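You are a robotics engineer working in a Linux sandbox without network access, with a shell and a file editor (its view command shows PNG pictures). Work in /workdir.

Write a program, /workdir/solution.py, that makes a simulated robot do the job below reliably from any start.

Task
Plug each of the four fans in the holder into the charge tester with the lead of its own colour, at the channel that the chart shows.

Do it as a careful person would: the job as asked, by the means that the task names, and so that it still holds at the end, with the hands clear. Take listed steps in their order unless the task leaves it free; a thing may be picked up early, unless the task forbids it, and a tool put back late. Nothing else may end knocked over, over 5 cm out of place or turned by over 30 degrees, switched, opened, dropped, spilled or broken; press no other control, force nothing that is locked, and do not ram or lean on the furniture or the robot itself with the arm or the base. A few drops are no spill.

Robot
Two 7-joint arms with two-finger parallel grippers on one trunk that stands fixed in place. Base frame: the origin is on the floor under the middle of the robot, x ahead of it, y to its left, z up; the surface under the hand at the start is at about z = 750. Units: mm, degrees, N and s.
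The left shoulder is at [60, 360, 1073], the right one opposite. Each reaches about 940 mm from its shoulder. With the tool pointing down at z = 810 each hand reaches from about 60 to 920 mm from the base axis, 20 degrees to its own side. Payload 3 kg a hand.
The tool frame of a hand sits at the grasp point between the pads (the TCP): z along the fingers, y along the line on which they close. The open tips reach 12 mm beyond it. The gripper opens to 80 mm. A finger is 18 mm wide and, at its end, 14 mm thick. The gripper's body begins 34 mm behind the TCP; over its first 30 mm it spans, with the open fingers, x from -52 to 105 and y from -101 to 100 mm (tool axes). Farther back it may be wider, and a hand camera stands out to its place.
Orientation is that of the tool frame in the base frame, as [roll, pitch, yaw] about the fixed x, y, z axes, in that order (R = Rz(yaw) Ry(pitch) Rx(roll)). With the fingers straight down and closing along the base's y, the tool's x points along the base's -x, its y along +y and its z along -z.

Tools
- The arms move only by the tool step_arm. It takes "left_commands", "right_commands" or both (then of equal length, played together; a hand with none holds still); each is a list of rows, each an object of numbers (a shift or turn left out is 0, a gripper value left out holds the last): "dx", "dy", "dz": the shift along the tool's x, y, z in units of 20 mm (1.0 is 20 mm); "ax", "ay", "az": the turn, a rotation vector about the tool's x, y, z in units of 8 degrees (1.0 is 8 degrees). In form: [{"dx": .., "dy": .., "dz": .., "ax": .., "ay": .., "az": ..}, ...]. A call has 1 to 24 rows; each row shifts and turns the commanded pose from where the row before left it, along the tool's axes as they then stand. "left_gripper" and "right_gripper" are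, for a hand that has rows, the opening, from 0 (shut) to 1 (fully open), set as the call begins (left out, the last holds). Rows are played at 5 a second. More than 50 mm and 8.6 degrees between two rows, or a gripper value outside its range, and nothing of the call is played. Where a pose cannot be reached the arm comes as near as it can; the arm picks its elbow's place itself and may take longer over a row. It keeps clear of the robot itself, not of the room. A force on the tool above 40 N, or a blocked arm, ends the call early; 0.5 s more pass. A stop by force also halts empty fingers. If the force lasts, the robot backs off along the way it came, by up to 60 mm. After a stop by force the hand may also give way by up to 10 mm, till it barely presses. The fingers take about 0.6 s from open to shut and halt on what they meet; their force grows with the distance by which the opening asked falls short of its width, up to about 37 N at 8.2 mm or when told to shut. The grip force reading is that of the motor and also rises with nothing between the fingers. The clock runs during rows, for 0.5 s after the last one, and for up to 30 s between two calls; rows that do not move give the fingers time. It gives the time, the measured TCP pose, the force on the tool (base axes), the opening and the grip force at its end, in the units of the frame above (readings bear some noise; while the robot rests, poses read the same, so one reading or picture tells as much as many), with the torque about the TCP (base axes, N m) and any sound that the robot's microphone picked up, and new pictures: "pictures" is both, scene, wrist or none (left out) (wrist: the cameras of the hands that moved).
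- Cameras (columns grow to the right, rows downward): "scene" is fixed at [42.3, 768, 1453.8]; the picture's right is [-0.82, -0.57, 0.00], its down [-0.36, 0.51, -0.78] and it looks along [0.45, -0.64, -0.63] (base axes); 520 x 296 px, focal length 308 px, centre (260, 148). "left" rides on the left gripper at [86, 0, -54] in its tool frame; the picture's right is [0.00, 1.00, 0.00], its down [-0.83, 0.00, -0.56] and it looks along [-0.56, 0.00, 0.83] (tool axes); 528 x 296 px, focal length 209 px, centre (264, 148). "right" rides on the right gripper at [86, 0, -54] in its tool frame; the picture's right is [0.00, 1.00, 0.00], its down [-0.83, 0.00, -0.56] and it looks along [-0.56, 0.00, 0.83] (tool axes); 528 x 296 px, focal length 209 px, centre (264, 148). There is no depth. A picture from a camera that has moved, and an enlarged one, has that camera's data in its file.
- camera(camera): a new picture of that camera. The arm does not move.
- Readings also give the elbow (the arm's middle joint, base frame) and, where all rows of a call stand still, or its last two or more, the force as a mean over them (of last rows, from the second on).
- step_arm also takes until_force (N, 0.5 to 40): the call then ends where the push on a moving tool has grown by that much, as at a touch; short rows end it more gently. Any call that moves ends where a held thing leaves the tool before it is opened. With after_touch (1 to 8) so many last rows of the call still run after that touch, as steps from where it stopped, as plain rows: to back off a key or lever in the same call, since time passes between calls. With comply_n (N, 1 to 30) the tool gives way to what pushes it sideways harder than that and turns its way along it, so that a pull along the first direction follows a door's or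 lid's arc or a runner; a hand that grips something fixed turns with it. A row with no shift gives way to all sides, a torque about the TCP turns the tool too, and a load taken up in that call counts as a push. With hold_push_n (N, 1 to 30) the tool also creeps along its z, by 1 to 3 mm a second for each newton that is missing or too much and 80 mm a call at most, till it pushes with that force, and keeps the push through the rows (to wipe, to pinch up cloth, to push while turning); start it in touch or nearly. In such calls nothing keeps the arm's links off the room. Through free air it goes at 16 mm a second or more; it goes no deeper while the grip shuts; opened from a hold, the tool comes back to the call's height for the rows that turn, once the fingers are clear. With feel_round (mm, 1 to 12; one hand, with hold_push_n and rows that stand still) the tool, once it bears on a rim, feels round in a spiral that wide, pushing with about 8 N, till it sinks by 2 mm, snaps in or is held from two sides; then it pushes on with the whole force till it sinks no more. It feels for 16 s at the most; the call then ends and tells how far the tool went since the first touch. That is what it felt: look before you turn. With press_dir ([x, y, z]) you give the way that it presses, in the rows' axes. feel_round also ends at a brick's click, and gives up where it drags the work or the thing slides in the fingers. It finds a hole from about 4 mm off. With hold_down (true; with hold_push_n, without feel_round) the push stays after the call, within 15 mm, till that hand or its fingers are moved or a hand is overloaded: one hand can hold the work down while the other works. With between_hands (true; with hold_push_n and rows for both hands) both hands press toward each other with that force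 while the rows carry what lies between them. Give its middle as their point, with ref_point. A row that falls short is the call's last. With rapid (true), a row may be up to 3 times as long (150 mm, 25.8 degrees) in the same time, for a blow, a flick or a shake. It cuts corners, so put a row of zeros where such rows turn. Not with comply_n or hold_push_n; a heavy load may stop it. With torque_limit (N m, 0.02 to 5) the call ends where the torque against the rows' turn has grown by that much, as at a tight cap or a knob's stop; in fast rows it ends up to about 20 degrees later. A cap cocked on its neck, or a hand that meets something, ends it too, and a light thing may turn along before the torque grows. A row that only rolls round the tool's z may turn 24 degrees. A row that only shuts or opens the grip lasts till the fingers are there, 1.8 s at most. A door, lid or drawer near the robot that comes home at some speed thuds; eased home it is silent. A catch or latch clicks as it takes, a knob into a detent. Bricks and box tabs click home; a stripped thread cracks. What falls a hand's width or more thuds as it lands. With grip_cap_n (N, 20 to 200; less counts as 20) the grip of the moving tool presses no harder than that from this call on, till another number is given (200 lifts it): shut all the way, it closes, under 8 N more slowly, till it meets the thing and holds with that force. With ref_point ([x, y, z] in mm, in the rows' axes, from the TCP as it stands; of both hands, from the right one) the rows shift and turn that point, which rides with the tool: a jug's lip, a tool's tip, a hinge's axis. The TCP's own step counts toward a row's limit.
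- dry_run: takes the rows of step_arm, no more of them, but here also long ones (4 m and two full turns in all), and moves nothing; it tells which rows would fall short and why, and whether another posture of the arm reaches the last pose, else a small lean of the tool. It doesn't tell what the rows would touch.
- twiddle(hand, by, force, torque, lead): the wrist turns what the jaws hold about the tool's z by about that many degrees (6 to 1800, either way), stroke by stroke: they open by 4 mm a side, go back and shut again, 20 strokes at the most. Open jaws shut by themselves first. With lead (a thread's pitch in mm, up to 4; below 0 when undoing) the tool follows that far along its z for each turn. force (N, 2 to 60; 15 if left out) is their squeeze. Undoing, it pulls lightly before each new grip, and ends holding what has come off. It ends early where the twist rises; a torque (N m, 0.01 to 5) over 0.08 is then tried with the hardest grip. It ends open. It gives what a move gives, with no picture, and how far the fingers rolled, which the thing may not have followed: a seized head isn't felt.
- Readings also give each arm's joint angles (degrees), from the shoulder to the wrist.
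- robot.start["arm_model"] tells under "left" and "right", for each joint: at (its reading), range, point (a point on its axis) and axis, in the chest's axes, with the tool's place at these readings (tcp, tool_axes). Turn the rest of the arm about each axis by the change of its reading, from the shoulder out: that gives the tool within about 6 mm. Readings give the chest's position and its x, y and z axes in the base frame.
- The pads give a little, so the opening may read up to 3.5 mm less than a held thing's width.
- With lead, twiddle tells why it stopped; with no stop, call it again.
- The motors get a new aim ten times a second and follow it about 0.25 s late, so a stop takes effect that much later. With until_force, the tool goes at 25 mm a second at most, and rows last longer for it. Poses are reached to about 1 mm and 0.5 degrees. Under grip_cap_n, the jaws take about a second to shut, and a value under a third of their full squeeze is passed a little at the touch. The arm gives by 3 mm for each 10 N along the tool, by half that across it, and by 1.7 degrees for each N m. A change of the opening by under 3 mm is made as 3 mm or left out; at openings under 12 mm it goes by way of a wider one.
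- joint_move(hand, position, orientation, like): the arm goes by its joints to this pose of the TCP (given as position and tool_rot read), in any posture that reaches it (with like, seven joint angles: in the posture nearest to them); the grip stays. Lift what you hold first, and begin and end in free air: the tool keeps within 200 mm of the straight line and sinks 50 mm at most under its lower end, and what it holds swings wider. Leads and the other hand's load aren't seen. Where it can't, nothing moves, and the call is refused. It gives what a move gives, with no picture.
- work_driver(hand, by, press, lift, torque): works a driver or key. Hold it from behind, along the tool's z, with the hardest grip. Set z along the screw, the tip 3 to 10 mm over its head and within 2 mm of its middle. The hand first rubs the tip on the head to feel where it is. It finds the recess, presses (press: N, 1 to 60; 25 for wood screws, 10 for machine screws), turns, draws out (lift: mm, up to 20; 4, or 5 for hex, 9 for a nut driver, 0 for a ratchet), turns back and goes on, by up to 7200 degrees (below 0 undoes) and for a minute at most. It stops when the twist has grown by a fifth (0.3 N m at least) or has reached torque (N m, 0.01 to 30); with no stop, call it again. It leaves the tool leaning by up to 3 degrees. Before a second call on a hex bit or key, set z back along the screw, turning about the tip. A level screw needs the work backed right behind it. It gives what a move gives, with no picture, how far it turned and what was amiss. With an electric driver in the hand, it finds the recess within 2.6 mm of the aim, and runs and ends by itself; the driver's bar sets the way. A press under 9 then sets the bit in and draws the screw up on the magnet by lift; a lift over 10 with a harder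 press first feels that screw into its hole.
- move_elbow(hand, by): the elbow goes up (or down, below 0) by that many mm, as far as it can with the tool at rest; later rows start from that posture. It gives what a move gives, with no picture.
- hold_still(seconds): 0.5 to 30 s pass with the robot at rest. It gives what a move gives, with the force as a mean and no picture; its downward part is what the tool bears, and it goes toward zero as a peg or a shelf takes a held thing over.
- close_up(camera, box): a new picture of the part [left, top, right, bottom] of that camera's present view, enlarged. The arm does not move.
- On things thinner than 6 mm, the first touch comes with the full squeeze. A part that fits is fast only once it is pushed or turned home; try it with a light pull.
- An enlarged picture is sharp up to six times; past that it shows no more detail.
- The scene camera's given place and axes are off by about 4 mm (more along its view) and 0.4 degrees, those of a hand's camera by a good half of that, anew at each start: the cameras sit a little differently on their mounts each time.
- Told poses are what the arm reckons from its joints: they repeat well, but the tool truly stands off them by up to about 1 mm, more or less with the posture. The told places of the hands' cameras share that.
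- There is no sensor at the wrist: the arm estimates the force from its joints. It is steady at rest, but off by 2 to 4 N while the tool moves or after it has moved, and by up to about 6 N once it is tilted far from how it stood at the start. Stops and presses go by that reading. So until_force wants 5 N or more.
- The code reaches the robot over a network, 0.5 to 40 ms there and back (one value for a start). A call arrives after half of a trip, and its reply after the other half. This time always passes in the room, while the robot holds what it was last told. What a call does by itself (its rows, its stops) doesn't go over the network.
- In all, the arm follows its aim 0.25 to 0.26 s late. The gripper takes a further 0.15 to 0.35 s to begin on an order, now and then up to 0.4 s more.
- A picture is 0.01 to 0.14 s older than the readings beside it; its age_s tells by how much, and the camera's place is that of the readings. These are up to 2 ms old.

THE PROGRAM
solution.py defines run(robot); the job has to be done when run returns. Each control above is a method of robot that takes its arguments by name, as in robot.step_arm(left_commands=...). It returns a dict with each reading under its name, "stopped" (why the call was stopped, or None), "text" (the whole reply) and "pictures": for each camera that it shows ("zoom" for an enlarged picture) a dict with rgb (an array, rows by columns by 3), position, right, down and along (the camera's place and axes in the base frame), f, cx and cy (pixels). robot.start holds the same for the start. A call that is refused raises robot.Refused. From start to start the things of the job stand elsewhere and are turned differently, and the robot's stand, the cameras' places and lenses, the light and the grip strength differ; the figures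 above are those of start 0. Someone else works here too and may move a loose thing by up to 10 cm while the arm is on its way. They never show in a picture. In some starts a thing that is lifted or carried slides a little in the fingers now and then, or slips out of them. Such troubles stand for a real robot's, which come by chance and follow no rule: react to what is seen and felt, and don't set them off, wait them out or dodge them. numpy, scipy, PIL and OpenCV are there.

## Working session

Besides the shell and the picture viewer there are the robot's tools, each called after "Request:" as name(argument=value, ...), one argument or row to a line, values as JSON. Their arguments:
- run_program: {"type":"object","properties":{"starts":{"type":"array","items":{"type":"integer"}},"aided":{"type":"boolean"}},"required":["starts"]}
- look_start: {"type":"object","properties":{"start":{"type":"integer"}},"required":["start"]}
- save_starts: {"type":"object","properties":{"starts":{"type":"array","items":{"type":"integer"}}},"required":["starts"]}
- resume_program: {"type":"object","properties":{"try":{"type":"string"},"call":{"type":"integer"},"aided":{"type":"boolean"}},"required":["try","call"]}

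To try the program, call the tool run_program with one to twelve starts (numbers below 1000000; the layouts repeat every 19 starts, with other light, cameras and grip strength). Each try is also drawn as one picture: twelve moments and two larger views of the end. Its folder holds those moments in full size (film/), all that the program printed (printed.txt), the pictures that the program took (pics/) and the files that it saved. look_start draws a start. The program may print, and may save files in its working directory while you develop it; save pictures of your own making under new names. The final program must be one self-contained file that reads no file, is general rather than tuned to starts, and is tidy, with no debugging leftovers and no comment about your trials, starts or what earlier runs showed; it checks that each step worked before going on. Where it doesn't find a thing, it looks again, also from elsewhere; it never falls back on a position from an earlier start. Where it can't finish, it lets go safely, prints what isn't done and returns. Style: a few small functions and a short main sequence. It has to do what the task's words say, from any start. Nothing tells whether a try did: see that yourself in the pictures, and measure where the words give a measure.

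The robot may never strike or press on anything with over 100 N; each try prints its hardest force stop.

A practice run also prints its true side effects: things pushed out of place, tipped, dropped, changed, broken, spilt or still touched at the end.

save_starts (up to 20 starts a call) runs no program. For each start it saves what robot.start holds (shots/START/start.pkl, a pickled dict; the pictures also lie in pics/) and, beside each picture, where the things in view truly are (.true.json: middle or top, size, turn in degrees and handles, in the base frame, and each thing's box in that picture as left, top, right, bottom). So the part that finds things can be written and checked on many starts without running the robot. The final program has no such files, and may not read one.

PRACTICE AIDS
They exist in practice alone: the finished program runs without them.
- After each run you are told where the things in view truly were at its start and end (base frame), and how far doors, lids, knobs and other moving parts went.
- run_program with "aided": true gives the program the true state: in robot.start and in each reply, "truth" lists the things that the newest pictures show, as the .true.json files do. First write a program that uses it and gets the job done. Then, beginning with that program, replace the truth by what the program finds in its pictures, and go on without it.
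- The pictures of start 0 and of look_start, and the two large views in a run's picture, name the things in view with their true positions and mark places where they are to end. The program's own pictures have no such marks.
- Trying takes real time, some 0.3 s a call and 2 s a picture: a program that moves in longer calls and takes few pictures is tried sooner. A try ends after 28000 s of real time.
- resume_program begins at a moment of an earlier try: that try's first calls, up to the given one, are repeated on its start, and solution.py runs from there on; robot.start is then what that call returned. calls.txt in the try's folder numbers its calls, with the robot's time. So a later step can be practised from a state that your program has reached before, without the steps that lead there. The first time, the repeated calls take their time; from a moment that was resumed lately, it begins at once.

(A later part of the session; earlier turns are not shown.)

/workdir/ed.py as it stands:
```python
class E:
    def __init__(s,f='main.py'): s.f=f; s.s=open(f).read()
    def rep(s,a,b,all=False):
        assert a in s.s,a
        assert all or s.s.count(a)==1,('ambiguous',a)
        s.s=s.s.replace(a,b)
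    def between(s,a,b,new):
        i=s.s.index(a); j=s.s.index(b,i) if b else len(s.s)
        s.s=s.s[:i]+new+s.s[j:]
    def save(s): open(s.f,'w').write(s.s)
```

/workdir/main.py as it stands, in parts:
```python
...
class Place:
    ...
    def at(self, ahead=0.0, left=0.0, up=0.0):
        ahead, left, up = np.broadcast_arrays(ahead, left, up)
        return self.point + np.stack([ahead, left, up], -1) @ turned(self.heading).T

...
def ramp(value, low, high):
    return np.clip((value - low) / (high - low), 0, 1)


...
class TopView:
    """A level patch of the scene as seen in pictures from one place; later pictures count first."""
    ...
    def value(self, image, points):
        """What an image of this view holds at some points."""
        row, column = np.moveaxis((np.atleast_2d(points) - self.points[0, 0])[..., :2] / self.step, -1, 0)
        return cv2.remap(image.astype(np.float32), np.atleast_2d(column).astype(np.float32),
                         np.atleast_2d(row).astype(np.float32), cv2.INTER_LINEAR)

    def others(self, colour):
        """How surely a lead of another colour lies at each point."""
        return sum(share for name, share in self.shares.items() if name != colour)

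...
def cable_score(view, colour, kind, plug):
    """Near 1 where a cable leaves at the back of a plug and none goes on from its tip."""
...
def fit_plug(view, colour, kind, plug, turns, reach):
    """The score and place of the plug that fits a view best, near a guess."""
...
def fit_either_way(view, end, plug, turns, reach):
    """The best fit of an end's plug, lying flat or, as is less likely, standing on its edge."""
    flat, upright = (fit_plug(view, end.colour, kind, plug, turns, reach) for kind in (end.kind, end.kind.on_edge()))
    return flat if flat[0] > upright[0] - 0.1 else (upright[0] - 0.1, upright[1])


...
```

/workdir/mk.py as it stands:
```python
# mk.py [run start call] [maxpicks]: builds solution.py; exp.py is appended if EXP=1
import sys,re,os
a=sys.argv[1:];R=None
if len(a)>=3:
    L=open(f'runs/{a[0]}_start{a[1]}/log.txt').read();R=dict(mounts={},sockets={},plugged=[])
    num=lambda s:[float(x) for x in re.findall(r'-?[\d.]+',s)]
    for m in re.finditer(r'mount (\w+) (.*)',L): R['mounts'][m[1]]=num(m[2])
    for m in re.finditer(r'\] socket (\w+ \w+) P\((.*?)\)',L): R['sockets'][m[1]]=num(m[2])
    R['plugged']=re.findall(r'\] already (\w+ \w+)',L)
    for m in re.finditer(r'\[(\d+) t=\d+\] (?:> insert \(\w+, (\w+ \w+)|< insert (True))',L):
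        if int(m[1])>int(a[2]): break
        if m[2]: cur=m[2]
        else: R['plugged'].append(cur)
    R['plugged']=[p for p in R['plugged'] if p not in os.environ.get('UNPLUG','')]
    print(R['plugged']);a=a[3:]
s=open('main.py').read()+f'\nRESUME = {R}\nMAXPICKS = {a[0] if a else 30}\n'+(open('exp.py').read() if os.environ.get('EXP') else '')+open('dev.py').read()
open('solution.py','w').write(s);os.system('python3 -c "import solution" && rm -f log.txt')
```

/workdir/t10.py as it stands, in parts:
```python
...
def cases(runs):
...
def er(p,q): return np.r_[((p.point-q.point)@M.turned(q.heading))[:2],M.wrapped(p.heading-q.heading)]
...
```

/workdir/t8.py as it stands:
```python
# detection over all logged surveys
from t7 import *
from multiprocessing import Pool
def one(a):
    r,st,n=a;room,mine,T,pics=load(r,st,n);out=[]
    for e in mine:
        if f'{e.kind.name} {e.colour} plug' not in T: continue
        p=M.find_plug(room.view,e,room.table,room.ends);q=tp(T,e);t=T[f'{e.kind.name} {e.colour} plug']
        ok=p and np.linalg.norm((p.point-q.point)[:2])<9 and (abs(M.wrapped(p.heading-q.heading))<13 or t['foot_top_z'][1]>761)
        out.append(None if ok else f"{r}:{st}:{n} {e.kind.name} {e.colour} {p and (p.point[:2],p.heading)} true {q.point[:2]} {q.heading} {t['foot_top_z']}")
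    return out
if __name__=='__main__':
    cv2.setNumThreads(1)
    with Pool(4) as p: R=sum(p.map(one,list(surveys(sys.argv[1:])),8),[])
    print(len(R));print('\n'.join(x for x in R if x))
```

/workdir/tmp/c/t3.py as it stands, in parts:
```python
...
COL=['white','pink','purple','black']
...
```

```bash
cd /workdir && cat t10.py | head -24; cat > t21.py <<'E'
# other-colour fits on close views
from t10 import *
cv2.setNumThreads(1)
R=[];own=[]
for n,p,e,g,pinch,q in cases(sys.argv[1:]):
    if np.abs(er(g,q)).max()>12: continue
    v=M.TopView([p],np.r_[g.point[:2],750+e.kind.height/2],50,50,.5)
    for c in COL:
        s,f=M.fit_plug(v,c,e.kind,g,np.arange(-12,13,4),14)
        k=e.kind;inside=f.at(*np.mgrid[-k.length/2+1:k.length/2,-k.width/2+1:k.width/2])
        o=v.value(v.others(c),inside).mean()
        (own if c==e.colour else R).append((round(float(s),2),round(float(o),2),n,k.name,e.colour,c,np.abs(er(f,q))[:2].max().round()))
print(len(own));print(*sorted(own)[:8],sep='\n');print();print(*sorted(own,key=lambda x:-x[1])[:8],sep='\n');print();print(*sorted(R)[::-1][:25],sep='\n')
E
time python3 t21.py 026 029
```

```text
# close-look test over logged picks
from t3 import *
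import re
def cases(runs):
    for r in runs:
      for d in sorted(glob.glob(f'runs/{r}_*')):
        try: P=pickle.load(open(d+'/P.pkl','rb'))
        except Exception: continue
        cur=None
        for l in open(d+'/log.txt'):
            k=re.search(r'> pick \(\w+, (small|wide) (\w+), P\(\[\s*(\S+)\s+(\S+).*\] (\S+)\), Grasp\(pinch=(\w+), turn=(\S+), tilt=(\S+?)\)',l)
            if k: cur=k;continue
            if '< pick' in l: cur=None
            m=re.search(r'pic (\w+)',l)
            if m and cur:
                p=P[m[1]];kind=M.SMALL if cur[1]=='small' else M.WIDE
                e=M.End(cur[2],kind,None,None)
                if f'{cur[1]} {cur[2]} plug' in p['truth']:
                    yield d[5:]+':'+m[1],fl(p),e,M.Place(np.array([float(cur[3]),float(cur[4]),754]),float(cur[5])),cur[6]=='True',tp(p['truth'],e)
                cur=None
def er(p,q): return np.r_[((p.point-q.point)@M.turned(q.heading))[:2],M.wrapped(p.heading-q.heading)]
if __name__=='__main__':
  R=[]
  for n,p,e,g,pinch,q in cases(sys.argv[1:]):
220
(0.73, 0.0, '026_start22:375r', 'wide', 'black', 'black', np.float64(2.0))
(0.73, 0.0, '029_start37:284r', 'wide', 'black', 'black', np.float64(2.0))
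(0.74, 0.0, '029_start35:337r', 'wide', 'black', 'black', np.float64(1.0))
(0.76, 0.03, '026_start29:217l', 'small', 'white', 'white', np.float64(1.0))
(0.78, 0.0, '026_start20:641l', 'small', 'white', 'white', np.float64(5.0))
(0.8, 0.0, '026_start22:344r', 'wide', 'white', 'white', np.float64(2.0))
(0.8, 0.0, '029_start35:70l', 'small', 'black', 'black', np.float64(1.0))
(0.81, 0.0, '026_start20:370r', 'wide', 'black', 'black', np.float64(3.0))

(0.9, 0.41, '026_start20:513l', 'small', 'purple', 'purple', np.float64(1.0))
(0.92, 0.38, '026_start20:498l', 'small', 'purple', 'purple', np.float64(1.0))
(0.9, 0.18, '029_start39:279r', 'wide', 'white', 'white', np.float64(1.0))
(0.96, 0.16, '029_start32:67l', 'small', 'black', 'black', np.float64(1.0))
(0.87, 0.14, '029_start36:205r', 'wide', 'purple', 'purple', np.float64(0.0))
(0.83, 0.11, '026_start20:711l', 'small', 'white', 'white', np.float64(1.0))
(0.98, 0.06, '026_start27:372r', 'wide', 'pink', 'pink', np.float64(1.0))
(0.89, 0.04, '026_start20:482l', 'small', 'purple', 'purple', np.float64(3.0))

(0.75, 0.65, '026_start20:482l', 'small', 'purple', 'black', np.float64(6.0))
(0.72, 0.21, '026_start20:513l', 'small', 'purple', 'black', np.float64(16.0))
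(0.7, 0.48, '026_start20:513l', 'small', 'purple', 'white', np.float64(1.0))
(0.68, 0.32, '026_start20:498l', 'small', 'purple', 'black', np.float64(19.0))
(0.67, 0.99, '026_start27:130l', 'small', 'purple', 'black', np.float64(4.0))
(0.67, 0.88, '029_start32:67l', 'small', 'black', 'purple', np.float64(1.0))
(0.67, 0.51, '026_start20:498l', 'small', 'purple', 'white', np.float64(1.0))
(0.66, 0.99, '026_start25:118l', 'small', 'purple', 'black', np.float64(3.0))
(0.66, 0.43, '029_start36:205r', 'wide', 'purple', 'white', np.float64(2.0))
(0.65, 1.0, '029_start34:76l', 'small', 'purple', 'black', np.float64(2.0))
(0.65, 1.0, '026_start21:83l', 'small', 'purple', 'black', np.float64(2.0))
(0.65, 0.98, '029_start32:47l', 'small', 'purple', 'black', np.float64(3.0))
(0.64, 1.0, '029_start30:227r', 'wide', 'purple', 'black', np.float64(2.0))
(0.64, 1.0, '026_start28:172l', 'small', 'white', 'black', np.float64(2.0))
(0.64, 1.0, '026_start25:52l', 'small', 'white', 'black', np.float64(2.0))
(0.64, 1.0, '026_start20:121l', 'small', 'white', 'black', np.float64(2.0))
(0.64, 0.99, '029_start48:119l', 'small', 'purple', 'black', np.float64(2.0))
(0.64, 0.99, '029_start31:121l', 'small', 'purple', 'black', np.float64(2.0))
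(0.64, 0.99, '026_start28:116l', 'small', 'purple', 'black', np.float64(1.0))
(0.64, 0.99, '026_start22:113l', 'small', 'purple', 'black', np.float64(3.0))
(0.64, 0.98, '029_start39:93l', 'small', 'purple', 'black', np.float64(2.0))
(0.64, 0.98, '029_start36:125l', 'small', 'white', 'black', np.float64(2.0))
(0.64, 0.98, '029_start32:96l', 'small', 'purple', 'black', np.float64(1.0))
(0.64, 0.97, '029_start34:99l', 'small', 'purple', 'black', np.float64(2.0))
(0.64, 0.93, '026_start28:147l', 'small', 'pink', 'black', np.float64(3.0))
real	3m41.778s
user	3m41.164s
sys	0m0.672s
```

```bash
cd /workdir && python3 - <<'E'
from ed import E
e=E()
e.rep('''def fit_plug(view, colour, kind, plug, turns, reach):''','''def foreign_score(view, colour, kind, plug):
    """Near 1 where a plug's body is mostly of other colours, more than cables across it would make it."""
    along, across = np.mgrid[-0.45:0.46:0.05, -0.4:0.41:0.1]
    body = plug.at(along * kind.length, across * kind.width)
    return ramp(view.value(view.others(colour), body).mean(), 0.3, 0.8)


def fit_plug(view, colour, kind, plug, turns, reach):''')
e.rep('''    return scores.max() + 0.15 * cable_score(view, colour, kind, plug), plug
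''','''    score = scores.max() + 0.15 * cable_score(view, colour, kind, plug) - 0.35 * foreign_score(view, colour, kind, plug)
    return score, plug
''')
e.rep("fit_either_way(view, end, guess, turns, 9)","fit_either_way(view, end, guess, turns, 15)")
e.rep("other.kind, guess, turns, 9)","other.kind, guess, turns, 15)")
e.save()
E
awk 'length > 120' main.py; export OMP_NUM_THREADS=1 OPENBLAS_NUM_THREADS=1; sed -i 's/Pool(4)/Pool(2)/' t8.py; time python3 t8.py 019 022 024 025 026 027 028 029 > tmp/t8b.txt 2>&1; cat tmp/t8b.txt
```

```text
Still running in the background as job /tmp/bash_jobs.1000/67d4c53750d0 (pid 6766).
```

```bash
cd /workdir; cat tmp/t8b.txt | sed 's/np.int64//; s/array//'
```

```text
1357
019:1:142 wide black None true [ 300.6 -249.5] -98.0 [750.0, 759.0]
019:1:147 wide black None true [ 300.6 -249.5] -98.0 [750.0, 759.0]
019:1:152 wide black None true [ 300.6 -249.5] -98.0 [750.0, 759.0]
019:1:158 wide black None true [ 300.6 -249.5] -98.0 [750.0, 759.0]
019:1:162 wide black None true [ 300.6 -249.5] -98.0 [750.0, 759.0]
019:1:166 wide black None true [ 300.6 -249.5] -98.0 [750.0, 759.0]
019:10:89 small pink None true [319.1 264.8] 92.0 [750.0, 757.0]
019:10:115 small pink None true [319.1 264.8] 92.0 [750.0, 757.0]
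019:10:119 small pink None true [319.1 264.8] 92.0 [750.0, 757.0]
019:10:123 small pink None true [319.1 264.8] 92.0 [750.0, 757.0]
019:10:127 small pink None true [319.1 264.8] 92.0 [750.0, 757.0]
019:10:131 small pink None true [319.1 264.8] 92.0 [750.0, 757.0]
019:10:135 small pink None true [319.1 264.8] 92.0 [750.0, 757.0]
019:10:139 small pink None true [319.1 264.8] 92.0 [750.0, 757.0]
019:10:143 small pink None true [319.1 264.8] 92.0 [750.0, 757.0]
019:10:147 small pink None true [319.1 264.8] 92.0 [750.0, 757.0]
019:10:151 small pink None true [319.1 264.8] 92.0 [750.0, 757.0]
019:10:155 small pink None true [319.1 264.8] 92.0 [750.0, 757.0]
019:14:100 small pink None true [301.9 368.8] 88.0 [750.0, 757.0]
019:14:170 small pink None true [301.9 368.8] 88.0 [750.0, 757.0]
019:14:190 small pink None true [301.9 368.8] 88.0 [750.0, 757.0]
019:14:209 small pink None true [301.9 368.8] 88.0 [750.0, 757.0]
019:14:245 small white None true [447.3 483.8] 77.0 [750.0, 757.0]
019:14:245 small pink None true [301.9 368.8] 88.0 [750.0, 757.0]
019:14:264 small pink None true [301.9 368.8] 88.0 [750.0, 757.0]
019:14:283 small pink None true [301.9 368.8] 88.0 [750.0, 757.0]
019:14:319 small pink None true [301.9 368.8] 88.0 [750.0, 757.0]
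019:14:353 small pink None true [300.5 367.8] 82.0 [750.0, 757.0]
019:14:387 small pink None true [300.5 367.8] 82.0 [750.0, 757.0]
019:14:407 small white None true [381.8 484.8] 86.0 [750.0, 757.0]
019:14:407 small pink None true [300.5 367.8] 82.0 [750.0, 757.0]
019:14:407 small purple None true [342.6 516.8] 100.0 [750.0, 757.0]
019:14:427 small pink None true [300.5 367.8] 82.0 [750.0, 757.0]
019:14:427 small purple None true [423.1 532.8] 92.0 [750.0, 757.0]
019:14:432 small pink None true [300.5 367.8] 82.0 [750.0, 757.0]
019:14:432 small purple None true [423.1 532.8] 92.0 [750.0, 757.0]
019:14:452 small white None true [373.8 483.8] 87.0 [750.0, 757.0]
019:14:452 small pink None true [300.5 367.8] 82.0 [750.0, 757.0]
019:14:487 small white None true [373.7 486.8] 84.0 [750.0, 757.0]
019:14:487 small pink None true [300.5 367.8] 82.0 [750.0, 757.0]
019:14:487 small purple None true [422.9 531.8] 88.0 [750.0, 757.0]
019:14:491 small white None true [373.7 486.8] 84.0 [750.0, 757.0]
019:14:491 small pink None true [300.5 367.8] 82.0 [750.0, 757.0]
019:14:491 small purple None true [422.9 531.8] 88.0 [750.0, 757.0]
019:14:558 wide pink None true [ 279.2 -155.5] -92.0 [750.0, 759.0]
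019:14:563 wide pink None true [ 279.2 -155.5] -92.0 [750.0, 759.0]
019:4:128 small pink None true [284.1 376.8] 92.0 [750.0, 757.0]
019:4:134 small pink None true [284.1 376.8] 92.0 [750.0, 757.0]
019:4:139 small pink None true [284.1 376.8] 92.0 [750.0, 757.0]
019:4:144 small pink None true [284.1 376.8] 92.0 [750.0, 757.0]
019:4:158 small pink None true [284.1 376.8] 92.0 [750.0, 757.0]
019:4:190 small white (([436., 299.]), (82)) true [428.3 315.8] 95.0 [750.0, 758.0]
019:4:194 small white None true [428.3 315.8] 95.0 [750.0, 758.0]
019:4:198 small white (([436., 301.]), (82)) true [428.3 315.8] 95.0 [750.0, 758.0]
019:4:250 wide black None true [ 292.9 -202.5] -89.0 [750.0, 759.0]
019:4:254 wide black None true [ 292.9 -202.5] -89.0 [750.0, 759.0]
019:4:258 wide black None true [ 292.9 -202.5] -89.0 [750.0, 759.0]
022:10:372 small white (([388., 284.]), (225)) true [382.9 275.4] 126.0 [747.0, 771.0]
022:10:390 small white (([388., 284.]), (225)) true [382.9 275.4] 126.0 [747.0, 771.0]
022:10:464 wide black None true [ 489.5 -188.3] -56.0 [750.0, 766.0]
022:10:488 wide black None true [ 497.4 -199.9] 140.0 [750.0, 766.0]
022:10:546 wide black None true [ 496.8 -208.8] -45.0 [750.0, 766.0]
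022:10:550 wide black (([ 502., -222.]), (-90)) true [ 496.8 -208.8] -45.0 [750.0, 766.0]
022:4:45 small black (([262., 161.]), (-94)) true [262.9 304.8] 88.0 [750.0, 757.0]
022:4:374 wide purple (([464., -66.]), (-82)) true [463.9 -75.4] 101.0 [750.0, 766.0]
022:4:384 wide purple (([464., -66.]), (-82)) true [463.9 -75.4] 101.0 [750.0, 766.0]
022:4:410 wide purple (([464., -58.]), (-86)) true [463.9 -75.4] 101.0 [750.0, 766.0]
022:4:433 wide purple (([ 396., -131.]), (-94)) true [ 393.8 -139.5] 87.0 [750.0, 759.0]
025:10:412 wide black (([ 489., -199.]), (-82)) true [ 493.8 -201.1] -61.0 [750.0, 759.0]
025:10:417 wide black None true [ 493.8 -201.1] -61.0 [750.0, 759.0]
025:10:484 wide black None true [ 493.8 -201.1] -61.0 [750.0, 759.0]
025:10:489 wide black (([ 500., -224.]), (-86)) true [ 493.8 -201.1] -61.0 [750.0, 759.0]
025:10:559 wide black None true [ 493.8 -201.1] -61.0 [750.0, 759.0]
025:10:564 wide black None true [ 493.8 -201.1] -61.0 [750.0, 759.0]
025:4:268 wide purple (([438., -90.]), (-78)) true [443.9 -99.8] -150.0 [750.0, 766.0]
025:7:339 wide black None true [372.5 -89.5] -83.0 [750.0, 759.0]
025:7:358 wide black None true [372.5 -89.5] -83.0 [750.0, 759.0]
025:7:397 wide black None true [372.5 -89.5] -83.0 [750.0, 759.0]
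025:7:423 wide black None true [372.5 -89.5] -83.0 [750.0, 759.0]
025:7:453 wide black (([372., -90.]), (-105)) true [372.5 -89.5] -83.0 [750.0, 759.0]
026:21:366 wide purple None true [586.6 -38.3] -9.0 [748.0, 765.0]
026:21:515 wide purple None true [586.6 -37.3] -9.0 [748.0, 765.0]
028:29:19 wide black None true [ 496.2 -194.9] -66.0 [750.0, 759.0]
028:29:41 wide black None true [ 490.5 -194.3] -56.0 [750.0, 759.0]
029:30:82 small black (([488., 265.]), (98)) true [439.3 324.7] 135.0 [750.0, 758.0]
```

```bash
cd /workdir && python3 mk.py && cp main.py main_v7.py
```

```text
(no output)
```

Request:
run_program(
  starts=[19,40,41,42,43,6,26,46,47,33],
  aided=true,
)

```text
start 19: the program ran to its end; ended at 800 s after 436 calls; force stops 0; side effects: none; picture: runs/030_start19/film.png
truly, at the start (base frame, mm): white lead middle [447.0, 53.0, 753.0]; small white plug middle [405.0, 312.0, 754.0], turned 8.0 degrees; wide white plug middle [495.0, -208.0, 754.0], turned -170.0 degrees; pink lead middle [401.0, 237.0, 753.0]; small pink plug middle [394.0, 496.0, 754.0], turned -2.0 degrees; wide pink plug middle [391.0, -25.0, 755.0], turned 171.0 degrees; purple lead middle [450.0, 110.0, 752.0]; small purple plug middle [459.0, 374.0, 754.0], turned -2.0 degrees; wide purple plug middle [438.0, -157.0, 754.0], turned 178.0 degrees; black lead middle [381.0, 115.0, 752.0]; small black plug middle [373.0, 376.0, 754.0], turned 3.0 degrees; wide black plug middle [384.0, -150.0, 754.0], turned -178.0 degrees; pink test fan middle [598.0, 314.0, 804.0], turned -180.0 degrees; white test fan middle [598.0, 390.0, 804.0], turned -180.0 degrees; purple test fan middle [598.0, 238.0, 804.0], turned -180.0 degrees; black test fan middle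 [598.0, 162.0, 804.0], turned -180.0 degrees
truly, at the end (base frame, mm): white lead middle [421.0, 184.0, 770.0]; small white plug middle [502.0, 390.0, 796.0], turned -90.0 degrees; wide white plug middle [501.0, -23.0, 797.0], turned -90.0 degrees; pink lead middle [431.0, 94.0, 776.0]; small pink plug middle [502.0, 313.0, 796.0], turned -89.0 degrees; wide pink plug middle [501.0, -131.0, 797.0], turned -90.0 degrees; purple lead middle [436.0, 127.0, 771.0]; small purple plug middle [502.0, 237.0, 797.0], turned -90.0 degrees; wide purple plug middle [501.0, 31.0, 797.0], turned -90.0 degrees; black lead middle [404.0, 66.0, 772.0]; small black plug middle [502.0, 161.0, 796.0], turned -90.0 degrees; wide black plug middle [501.0, -77.0, 797.0], turned -90.0 degrees; white test fan middle [598.0, 390.0, 804.0], turned -180.0 degrees; red tape gun middle [459.0, 624.0, 779.0], turned 10.0 degrees; pink test fan middle [598.0, 314.0, 804.0], turned -180.0 degrees; purple test fan middle [598.0, 238.0, 804.0], turned -180.0 degrees

start 40: the program ran to its end; ended at 873 s after 467 calls; force stops 1, the hardest at 40 N; side effects: none; picture: runs/030_start40/film.png
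truly, at the start (base frame, mm): white lead middle [511.0, 38.0, 752.0]; small white plug middle [508.0, 302.0, 754.0], turned 1.0 degrees; wide white plug middle [513.0, -230.0, 754.0], turned -179.0 degrees; pink lead middle [452.0, 118.0, 752.0]; small pink plug middle [500.0, 378.0, 754.0], turned -10.0 degrees; wide pink plug middle [403.0, -145.0, 754.0], turned 170.0 degrees; purple lead middle [558.0, 102.0, 752.0]; small purple plug middle [563.0, 366.0, 754.0], turned -1.0 degrees; wide purple plug middle [551.0, -165.0, 754.0], turned 179.0 degrees; black lead middle [451.0, 90.0, 753.0]; small black plug middle [429.0, 350.0, 754.0], turned 5.0 degrees; wide black plug middle [481.0, -174.0, 754.0], turned -174.0 degrees; pink test fan middle [698.0, 264.0, 804.0], turned -180.0 degrees; white test fan middle [698.0, 340.0, 804.0], turned -180.0 degrees; purple test fan middle [698.0, 188.0, 804.0], turned -180.0 degrees; wiring chart middle [916.0, 28.0, 883.0], turned -89.0 degrees
truly, at the end (base frame, mm): white lead middle [521.0, 134.0, 767.0]; small white plug middle [602.0, 340.0, 796.0], turned -90.0 degrees; wide white plug middle [601.0, -73.0, 797.0], turned -90.0 degrees; pink lead middle [534.0, 40.0, 779.0]; small pink plug middle [602.0, 263.0, 796.0], turned -89.0 degrees; wide pink plug middle [601.0, -181.0, 797.0], turned -90.0 degrees; purple lead middle [470.0, 78.0, 767.0]; small purple plug middle [602.0, 189.0, 796.0], turned -90.0 degrees; wide purple plug middle [601.0, -19.0, 797.0], turned -90.0 degrees; black lead middle [504.0, -29.0, 771.0]; small black plug middle [602.0, 112.0, 796.0], turned -90.0 degrees; wide black plug middle [601.0, -127.0, 797.0], turned -90.0 degrees; red tape gun middle [559.0, 574.0, 779.0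], turned 10.0 degrees; white test fan middle [698.0, 340.0, 804.0], turned -180.0 degrees; pink test fan middle [698.0, 264.0, 804.0], turned -180.0 degrees

start 41: the program ran to its end; ended at 819 s after 423 calls; force stops 0; side effects: none; picture: runs/030_start41/film.png
truly, at the start (base frame, mm): white lead middle [423.0, 52.0, 752.0]; small white plug middle [431.0, 312.0, 754.0], turned 12.0 degrees; wide white plug middle [384.0, -212.0, 754.0], turned 171.0 degrees; pink lead middle [478.0, 185.0, 752.0]; small pink plug middle [440.0, 444.0, 754.0], turned 8.0 degrees; wide pink plug middle [523.0, -75.0, 754.0], turned -166.0 degrees; purple lead middle [472.0, 131.0, 754.0]; small purple plug middle [470.0, 390.0, 754.0], turned -3.0 degrees; wide purple plug middle [499.0, -129.0, 754.0], turned -168.0 degrees; black lead middle [377.0, 130.0, 752.0]; wide black plug middle [348.0, -136.0, 754.0], turned 174.0 degrees; purple test fan middle [648.0, 238.0, 804.0], turned -180.0 degrees; pink test fan middle [648.0, 314.0, 804.0], turned -180.0 degrees; black test fan middle [648.0, 162.0, 804.0], turned -180.0 degrees; white test fan middle [648.0, 390.0, 804.0], turned -180.0 degrees; wiring chart middle [869.0, 110.0, 883.0], turned -90.0 degrees
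truly, at the end (base frame, mm): white lead middle [471.0, 184.0, 768.0]; small white plug middle [552.0, 390.0, 796.0], turned -90.0 degrees; wide white plug middle [550.0, -23.0, 797.0], turned -90.0 degrees; pink lead middle [491.0, 93.0, 774.0]; small pink plug middle [552.0, 314.0, 796.0], turned -90.0 degrees; wide pink plug middle [550.0, -131.0, 797.0], turned -90.0 degrees; purple lead middle [418.0, 131.0, 770.0]; small purple plug middle [552.0, 238.0, 796.0], turned -90.0 degrees; wide purple plug middle [550.0, 31.0, 797.0], turned -90.0 degrees; black lead middle [422.0, 42.0, 771.0]; small black plug middle [552.0, 162.0, 796.0], turned -90.0 degrees; wide black plug middle [550.0, -77.0, 797.0], turned -90.0 degrees; red tape gun middle [509.0, 624.0, 779.0], turned 10.0 degrees; white test fan middle [648.0, 390.0, 804.0], turned -180.0 degrees; pink test fan middle [648.0, 314.0, 804.0], turned -180.0 degrees; purple test fan middle [648.0, 238.0, 804.0], turned -180.0 degrees

start 42: the program ran to its end; ended at 900 s after 502 calls; force stops 1, the hardest at 40 N; side effects: none; picture: runs/030_start42/film.png
truly, at the start (base frame, mm): white lead middle [464.0, 54.0, 752.0]; small white plug middle [428.0, 311.0, 754.0], turned 3.0 degrees; pink lead middle [270.0, 121.0, 752.0]; small pink plug middle [284.0, 380.0, 754.0], turned 2.0 degrees; wide pink plug middle [264.0, -144.0, 754.0], turned 178.0 degrees; purple lead middle [444.0, 127.0, 753.0]; small purple plug middle [444.0, 384.0, 754.0], turned 7.0 degrees; wide purple plug middle [455.0, -135.0, 754.0], turned -177.0 degrees; black lead middle [274.0, 52.0, 753.0]; small black plug middle [263.0, 308.0, 754.0], turned -2.0 degrees; pink test fan middle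 [598.0, 314.0, 804.0], turned -180.0 degrees; white test fan middle [598.0, 390.0, 804.0], turned -180.0 degrees; purple test fan middle [598.0, 238.0, 804.0], turned -180.0 degrees; black test fan middle [598.0, 162.0, 804.0], turned -180.0 degrees; red tape gun middle [459.0, 624.0, 779.0], turned 10.0 degrees; wiring chart middle [819.0, 110.0, 883.0], turned -90.0 degrees
truly, at the end (base frame, mm): white lead middle [422.0, 183.0, 769.0]; small white plug middle [502.0, 391.0, 796.0], turned -90.0 degrees; wide white plug middle [500.0, -23.0, 797.0], turned -90.0 degrees; pink lead middle [427.0, 93.0, 788.0]; small pink plug middle [502.0, 313.0, 796.0], turned -89.0 degrees; wide pink plug middle [501.0, -131.0, 797.0], turned -90.0 degrees; purple lead middle [418.0, 130.0, 778.0]; small purple plug middle [502.0, 238.0, 797.0], turned -90.0 degrees; wide purple plug middle [501.0, 31.0, 797.0], turned -90.0 degrees; black lead middle [404.0, 23.0, 773.0]; small black plug middle [502.0, 162.0, 796.0], turned -90.0 degrees; wide black plug middle [501.0, -77.0, 797.0], turned -90.0 degrees; white test fan middle [598.0, 390.0, 804.0], turned 180.0 degrees; red tape gun middle [459.0, 624.0, 779.0], turned 10.0 degrees; pink test fan middle [598.0, 314.0, 804.0], turned -180.0 degrees; purple test fan middle [598.0, 238.0, 804.0], turned -180.0 degrees

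start 43: the program ran to its end; ended at 861 s after 471 calls; force stops 2, the hardest at 40 N; side effects: none; picture: runs/030_start43/film.png
truly, at the start (base frame, mm): white lead middle [423.0, 10.0, 752.0]; small white plug middle [423.0, 274.0, 754.0], turned 0.0 degrees; wide white plug middle [422.0, -257.0, 754.0], turned 180.0 degrees; pink lead middle [320.0, 83.0, 752.0]; wide pink plug middle [300.0, -184.0, 754.0], turned 176.0 degrees; purple lead middle [474.0, 16.0, 752.0]; small purple plug middle [472.0, 280.0, 754.0], turned 0.0 degrees; wide purple plug middle [476.0, -252.0, 754.0], turned -180.0 degrees; black lead middle [380.0, 97.0, 752.0]; small black plug middle [409.0, 359.0, 754.0], turned -6.0 degrees; wide black plug middle [350.0, -169.0, 754.0], turned 174.0 degrees; white test fan middle [598.0, 290.0, 804.0], turned -180.0 degrees; pink test fan middle [598.0, 214.0, 804.0], turned -180.0 degrees; purple test fan middle [598.0, 138.0, 804.0], turned -180.0 degrees; black test fan middle [598.0, 62.0, 804.0], turned -180.0 degrees; red tape gun middle [459.0, 524.0, 779.0], turned 10.0 degrees
truly, at the end (base frame, mm): white lead middle [422.0, 83.0, 768.0]; small white plug middle [502.0, 290.0, 796.0], turned -90.0 degrees; wide white plug middle [501.0, -123.0, 797.0], turned -90.0 degrees; pink lead middle [428.0, -6.0, 783.0]; small pink plug middle [502.0, 214.0, 796.0], turned -90.0 degrees; wide pink plug middle [501.0, -231.0, 797.0], turned -90.0 degrees; purple lead middle [375.0, 18.0, 765.0]; small purple plug middle [502.0, 138.0, 796.0], turned -90.0 degrees; wide purple plug middle [501.0, -69.0, 797.0], turned -90.0 degrees; black lead middle [393.0, -28.0, 774.0]; small black plug middle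 [502.0, 62.0, 796.0], turned -90.0 degrees; wide black plug middle [501.0, -177.0, 796.0], turned -90.0 degrees; red tape gun middle [459.0, 524.0, 779.0], turned 10.0 degrees; white test fan middle [598.0, 290.0, 804.0], turned -180.0 degrees; shipping label middle [680.0, 670.0, 825.0], turned -90.0 degrees; pink test fan middle [598.0, 214.0, 804.0], turned -180.0 degrees

start 6: the program ran to its end; ended at 41 s after 35 calls; force stops 0; side effects: none; picture: runs/030_start6/film.png
truly, at the start (base frame, mm): white lead middle [455.0, 8.0, 752.0]; small white plug middle [484.0, 262.0, 754.0], turned 9.0 degrees; wide white plug middle [404.0, -252.0, 754.0], turned 171.0 degrees; pink lead middle [290.0, 75.0, 752.0]; small pink plug middle [288.0, 340.0, 754.0], turned 0.0 degrees; wide pink plug middle [291.0, -192.0, 754.0], turned -180.0 degrees; purple lead middle [450.0, 105.0, 753.0]; small purple plug middle [448.0, 365.0, 754.0], turned 0.0 degrees; wide purple plug middle [454.0, -157.0, 754.0], turned -175.0 degrees; black lead middle [372.0, 111.0, 752.0]; small black plug middle [370.0, 375.0, 754.0], turned 0.0 degrees; wide black plug middle [373.0, -156.0, 754.0], turned -180.0 degrees; white test fan middle [598.0, 340.0, 804.0], turned -180.0 degrees; pink test fan middle [598.0, 264.0, 804.0], turned -180.0 degrees; purple test fan middle [598.0, 188.0, 804.0], turned -180.0 degrees; black test fan middle [598.0, 112.0, 804.0], turned -180.0 degrees
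truly, at the end (base frame, mm): white lead middle [455.0, 8.0, 752.0]; small white plug middle [484.0, 262.0, 754.0], turned 9.0 degrees; wide white plug middle [404.0, -252.0, 754.0], turned 171.0 degrees; pink lead middle [290.0, 75.0, 752.0]; small pink plug middle [288.0, 340.0, 754.0], turned 0.0 degrees; wide pink plug middle [291.0, -192.0, 754.0], turned -180.0 degrees; purple lead middle [450.0, 105.0, 753.0]; small purple plug middle [448.0, 365.0, 754.0], turned 0.0 degrees; wide purple plug middle [454.0, -157.0, 754.0], turned -175.0 degrees; black lead middle [372.0, 111.0, 752.0]; small black plug middle [370.0, 375.0, 754.0], turned 0.0 degrees; wide black plug middle [373.0, -156.0, 754.0], turned -180.0 degrees; red tape gun middle [459.0, 574.0, 779.0], turned 10.0 degrees; white test fan middle [598.0, 340.0, 804.0], turned -180.0 degrees; pink test fan middle [598.0, 264.0, 804.0], turned -180.0 degrees; shipping label middle [680.0, 720.0, 825.0], turned -90.0 degrees
Not done: the chart could not be read.

start 26: the program ran to its end; ended at 866 s after 474 calls; force stops 0; side effects: none; picture: runs/030_start26/film.png
truly, at the start (base frame, mm): white lead middle [444.0, 71.0, 752.0]; wide white plug middle [456.0, -192.0, 754.0], turned -177.0 degrees; pink lead middle [325.0, 60.0, 752.0]; wide pink plug middle [375.0, -204.0, 754.0], turned -169.0 degrees; purple lead middle [436.0, 132.0, 753.0]; wide purple plug middle [434.0, -131.0, 754.0], turned -170.0 degrees; black lead middle [360.0, 167.0, 752.0]; wide black plug middle [373.0, -97.0, 754.0], turned -168.0 degrees; pink test fan middle [598.0, 314.0, 804.0], turned -180.0 degrees; white test fan middle [598.0, 390.0, 804.0], turned -180.0 degrees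; purple test fan middle [598.0, 238.0, 804.0], turned -180.0 degrees; wiring chart middle [811.0, 104.0, 883.0], turned -91.0 degrees; black test fan middle [598.0, 162.0, 804.0], turned -180.0 degrees; red tape gun middle [459.0, 624.0, 779.0], turned 10.0 degrees
truly, at the end (base frame, mm): white lead middle [417.0, 184.0, 774.0]; small white plug middle [502.0, 390.0, 796.0], turned -90.0 degrees; wide white plug middle [500.0, -23.0, 797.0], turned -90.0 degrees; pink lead middle [432.0, 93.0, 787.0]; small pink plug middle [502.0, 314.0, 796.0], turned -90.0 degrees; wide pink plug middle [501.0, -131.0, 797.0], turned -90.0 degrees; purple lead middle [416.0, 132.0, 770.0]; small purple plug middle [502.0, 238.0, 797.0], turned -90.0 degrees; wide purple plug middle [500.0, 31.0, 797.0], turned -90.0 degrees; black lead middle [377.0, 56.0, 767.0]; small black plug middle [502.0, 162.0, 797.0], turned -90.0 degrees; wide black plug middle [500.0, -77.0, 797.0], turned -90.0 degrees; white test fan middle [598.0, 390.0, 804.0], turned 180.0 degrees; red tape gun middle [459.0, 624.0, 779.0], turned 10.0 degrees; pink test fan middle [598.0, 314.0, 804.0], turned -180.0 degrees; purple test fan middle [598.0, 238.0, 804.0], turned -180.0 degrees

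start 46: the program ran to its end; ended at 76 s after 60 calls; force stops 0; side effects: none; picture: runs/030_start46/film.png
truly, at the start (base frame, mm): white lead middle [410.0, 25.0, 753.0]; wide white plug middle [412.0, -237.0, 754.0], turned -175.0 degrees; pink lead middle [413.0, 152.0, 752.0]; wide pink plug middle [431.0, -111.0, 754.0], turned -178.0 degrees; purple lead middle [467.0, 20.0, 752.0]; small purple plug middle [447.0, 283.0, 754.0], turned 4.0 degrees; wide purple plug middle [486.0, -247.0, 754.0], turned -176.0 degrees; black lead middle [321.0, 90.0, 752.0]; wide black plug middle [366.0, -174.0, 754.0], turned -170.0 degrees; pink test fan middle [598.0, 264.0, 804.0], turned -180.0 degrees; white test fan middle [598.0, 340.0, 804.0], turned -180.0 degrees; purple test fan middle [598.0, 188.0, 804.0], turned -180.0 degrees; black test fan middle [598.0, 112.0, 804.0], turned -180.0 degrees; red tape gun middle [459.0, 574.0, 779.0], turned 10.0 degrees; wiring chart middle [818.0, 36.0, 883.0], turned -91.0 degrees
truly, at the end (base frame, mm): white lead middle [410.0, 25.0, 753.0]; small white plug middle [393.0, 283.0, 754.0], turned 8.0 degrees; wide white plug middle [412.0, -237.0, 754.0], turned -175.0 degrees; pink lead middle [413.0, 152.0, 752.0]; small pink plug middle [390.0, 411.0, 754.0], turned 10.0 degrees; wide pink plug middle [431.0, -111.0, 754.0], turned -178.0 degrees; purple lead middle [467.0, 20.0, 752.0]; small purple plug middle [447.0, 283.0, 754.0], turned 4.0 degrees; wide purple plug middle [486.0, -247.0, 754.0], turned -176.0 degrees; black lead middle [321.0, 90.0, 752.0]; wide black plug middle [366.0, -174.0, 754.0], turned -170.0 degrees; red tape gun middle [459.0, 574.0, 779.0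], turned 10.0 degrees; white test fan middle [598.0, 340.0, 804.0], turned -180.0 degrees; pink test fan middle [598.0, 264.0, 804.0], turned -180.0 degrees; shipping label middle [680.0, 720.0, 825.0], turned -90.0 degrees; purple test fan middle [598.0, 188.0, 804.0], turned -180.0 degrees
Not done: the sockets for the small plugs were not found.

start 47: the program ran to its end; ended at 774 s after 412 calls; force stops 0; side effects: none; picture: runs/030_start47/film.png
truly, at the start (base frame, mm): white lead middle [452.0, 151.0, 752.0]; small white plug middle [480.0, 413.0, 754.0], turned -5.0 degrees; wide white plug middle [424.0, -114.0, 754.0], turned 174.0 degrees; pink lead middle [276.0, 10.0, 752.0]; wide pink plug middle [291.0, -258.0, 754.0], turned -177.0 degrees; purple lead middle [475.0, 38.0, 752.0]; small purple plug middle [488.0, 302.0, 754.0], turned -4.0 degrees; wide purple plug middle [465.0, -230.0, 754.0], turned 179.0 degrees; black lead middle [365.0, 26.0, 752.0]; wide black plug middle [362.0, -241.0, 754.0], turned 180.0 degrees; white test fan middle [598.0, 340.0, 804.0], turned -180.0 degrees; pink test fan middle [598.0, 264.0, 804.0], turned -180.0 degrees; purple test fan middle [598.0, 188.0, 804.0], turned -180.0 degrees; black test fan middle [598.0, 112.0, 804.0], turned -180.0 degrees; red tape gun middle [459.0, 574.0, 779.0], turned 10.0 degrees
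truly, at the end (base frame, mm): white lead middle [421.0, 135.0, 768.0]; small white plug middle [502.0, 341.0, 796.0], turned -90.0 degrees; wide white plug middle [501.0, -73.0, 797.0], turned -90.0 degrees; pink lead middle [432.0, 43.0, 789.0]; small pink plug middle [502.0, 263.0, 796.0], turned -90.0 degrees; wide pink plug middle [501.0, -181.0, 797.0], turned -90.0 degrees; purple lead middle [373.0, 73.0, 767.0]; small purple plug middle [502.0, 188.0, 796.0], turned -90.0 degrees; wide purple plug middle [500.0, -19.0, 797.0], turned -90.0 degrees; black lead middle [373.0, 0.0, 769.0]; small black plug middle [502.0, 112.0, 796.0], turned -90.0 degrees; wide black plug middle [501.0, -127.0, 797.0], turned -90.0 degrees; red tape gun middle [459.0, 574.0, 779.0], turned 10.0 degrees; white test fan middle [598.0, 340.0, 804.0], turned 180.0 degrees; pink test fan middle [598.0, 264.0, 804.0], turned -180.0 degrees; shipping label middle [680.0, 720.0, 825.0], turned -90.0 degrees

start 33: the program ran to its end; ended at 972 s after 522 calls; force stops 2, the hardest at 40 N; side effects: none; picture: runs/030_start33/film.png
truly, at the start (base frame, mm): white lead middle [431.0, 224.0, 752.0]; small white plug middle [448.0, 487.0, 754.0], turned -14.0 degrees; wide white plug middle [417.0, -44.0, 754.0], turned 176.0 degrees; pink lead middle [291.0, 108.0, 752.0]; wide pink plug middle [279.0, -159.0, 754.0], turned 178.0 degrees; purple lead middle [464.0, 161.0, 752.0]; small purple plug middle [456.0, 422.0, 754.0], turned 5.0 degrees; wide purple plug middle [466.0, -106.0, 754.0], turned -179.0 degrees; black lead middle [417.0, 261.0, 753.0]; small black plug middle [485.0, 514.0, 754.0], turned -13.0 degrees; wide black plug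 middle [364.0, 0.0, 754.0], turned 166.0 degrees; pink test fan middle [598.0, 364.0, 804.0], turned -180.0 degrees; purple test fan middle [598.0, 288.0, 804.0], turned -180.0 degrees; white test fan middle [598.0, 440.0, 804.0], turned -180.0 degrees; black test fan middle [598.0, 212.0, 804.0], turned -180.0 degrees
truly, at the end (base frame, mm): white lead middle [423.0, 232.0, 766.0]; small white plug middle [502.0, 440.0, 796.0], turned -90.0 degrees; wide white plug middle [500.0, 27.0, 796.0], turned -90.0 degrees; pink lead middle [432.0, 143.0, 787.0]; small pink plug middle [502.0, 364.0, 796.0], turned -90.0 degrees; wide pink plug middle [501.0, -81.0, 797.0], turned -90.0 degrees; purple lead middle [371.0, 194.0, 767.0]; small purple plug middle [502.0, 288.0, 796.0], turned -90.0 degrees; wide purple plug middle [500.0, 81.0, 797.0], turned -90.0 degrees; black lead middle [443.0, 146.0, 769.0]; small black plug middle [502.0, 212.0, 797.0], turned -90.0 degrees; wide black plug middle [501.0, -27.0, 797.0], turned 90.0 degrees; white test fan middle [598.0, 440.0, 804.0], turned -180.0 degrees; pink test fan middle [598.0, 364.0, 804.0], turned -180.0 degrees; red tape gun middle [459.0, 674.0, 779.0], turned 10.0 degrees; purple test fan middle [598.0, 288.0, 804.0], turned -180.0 degrees
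```

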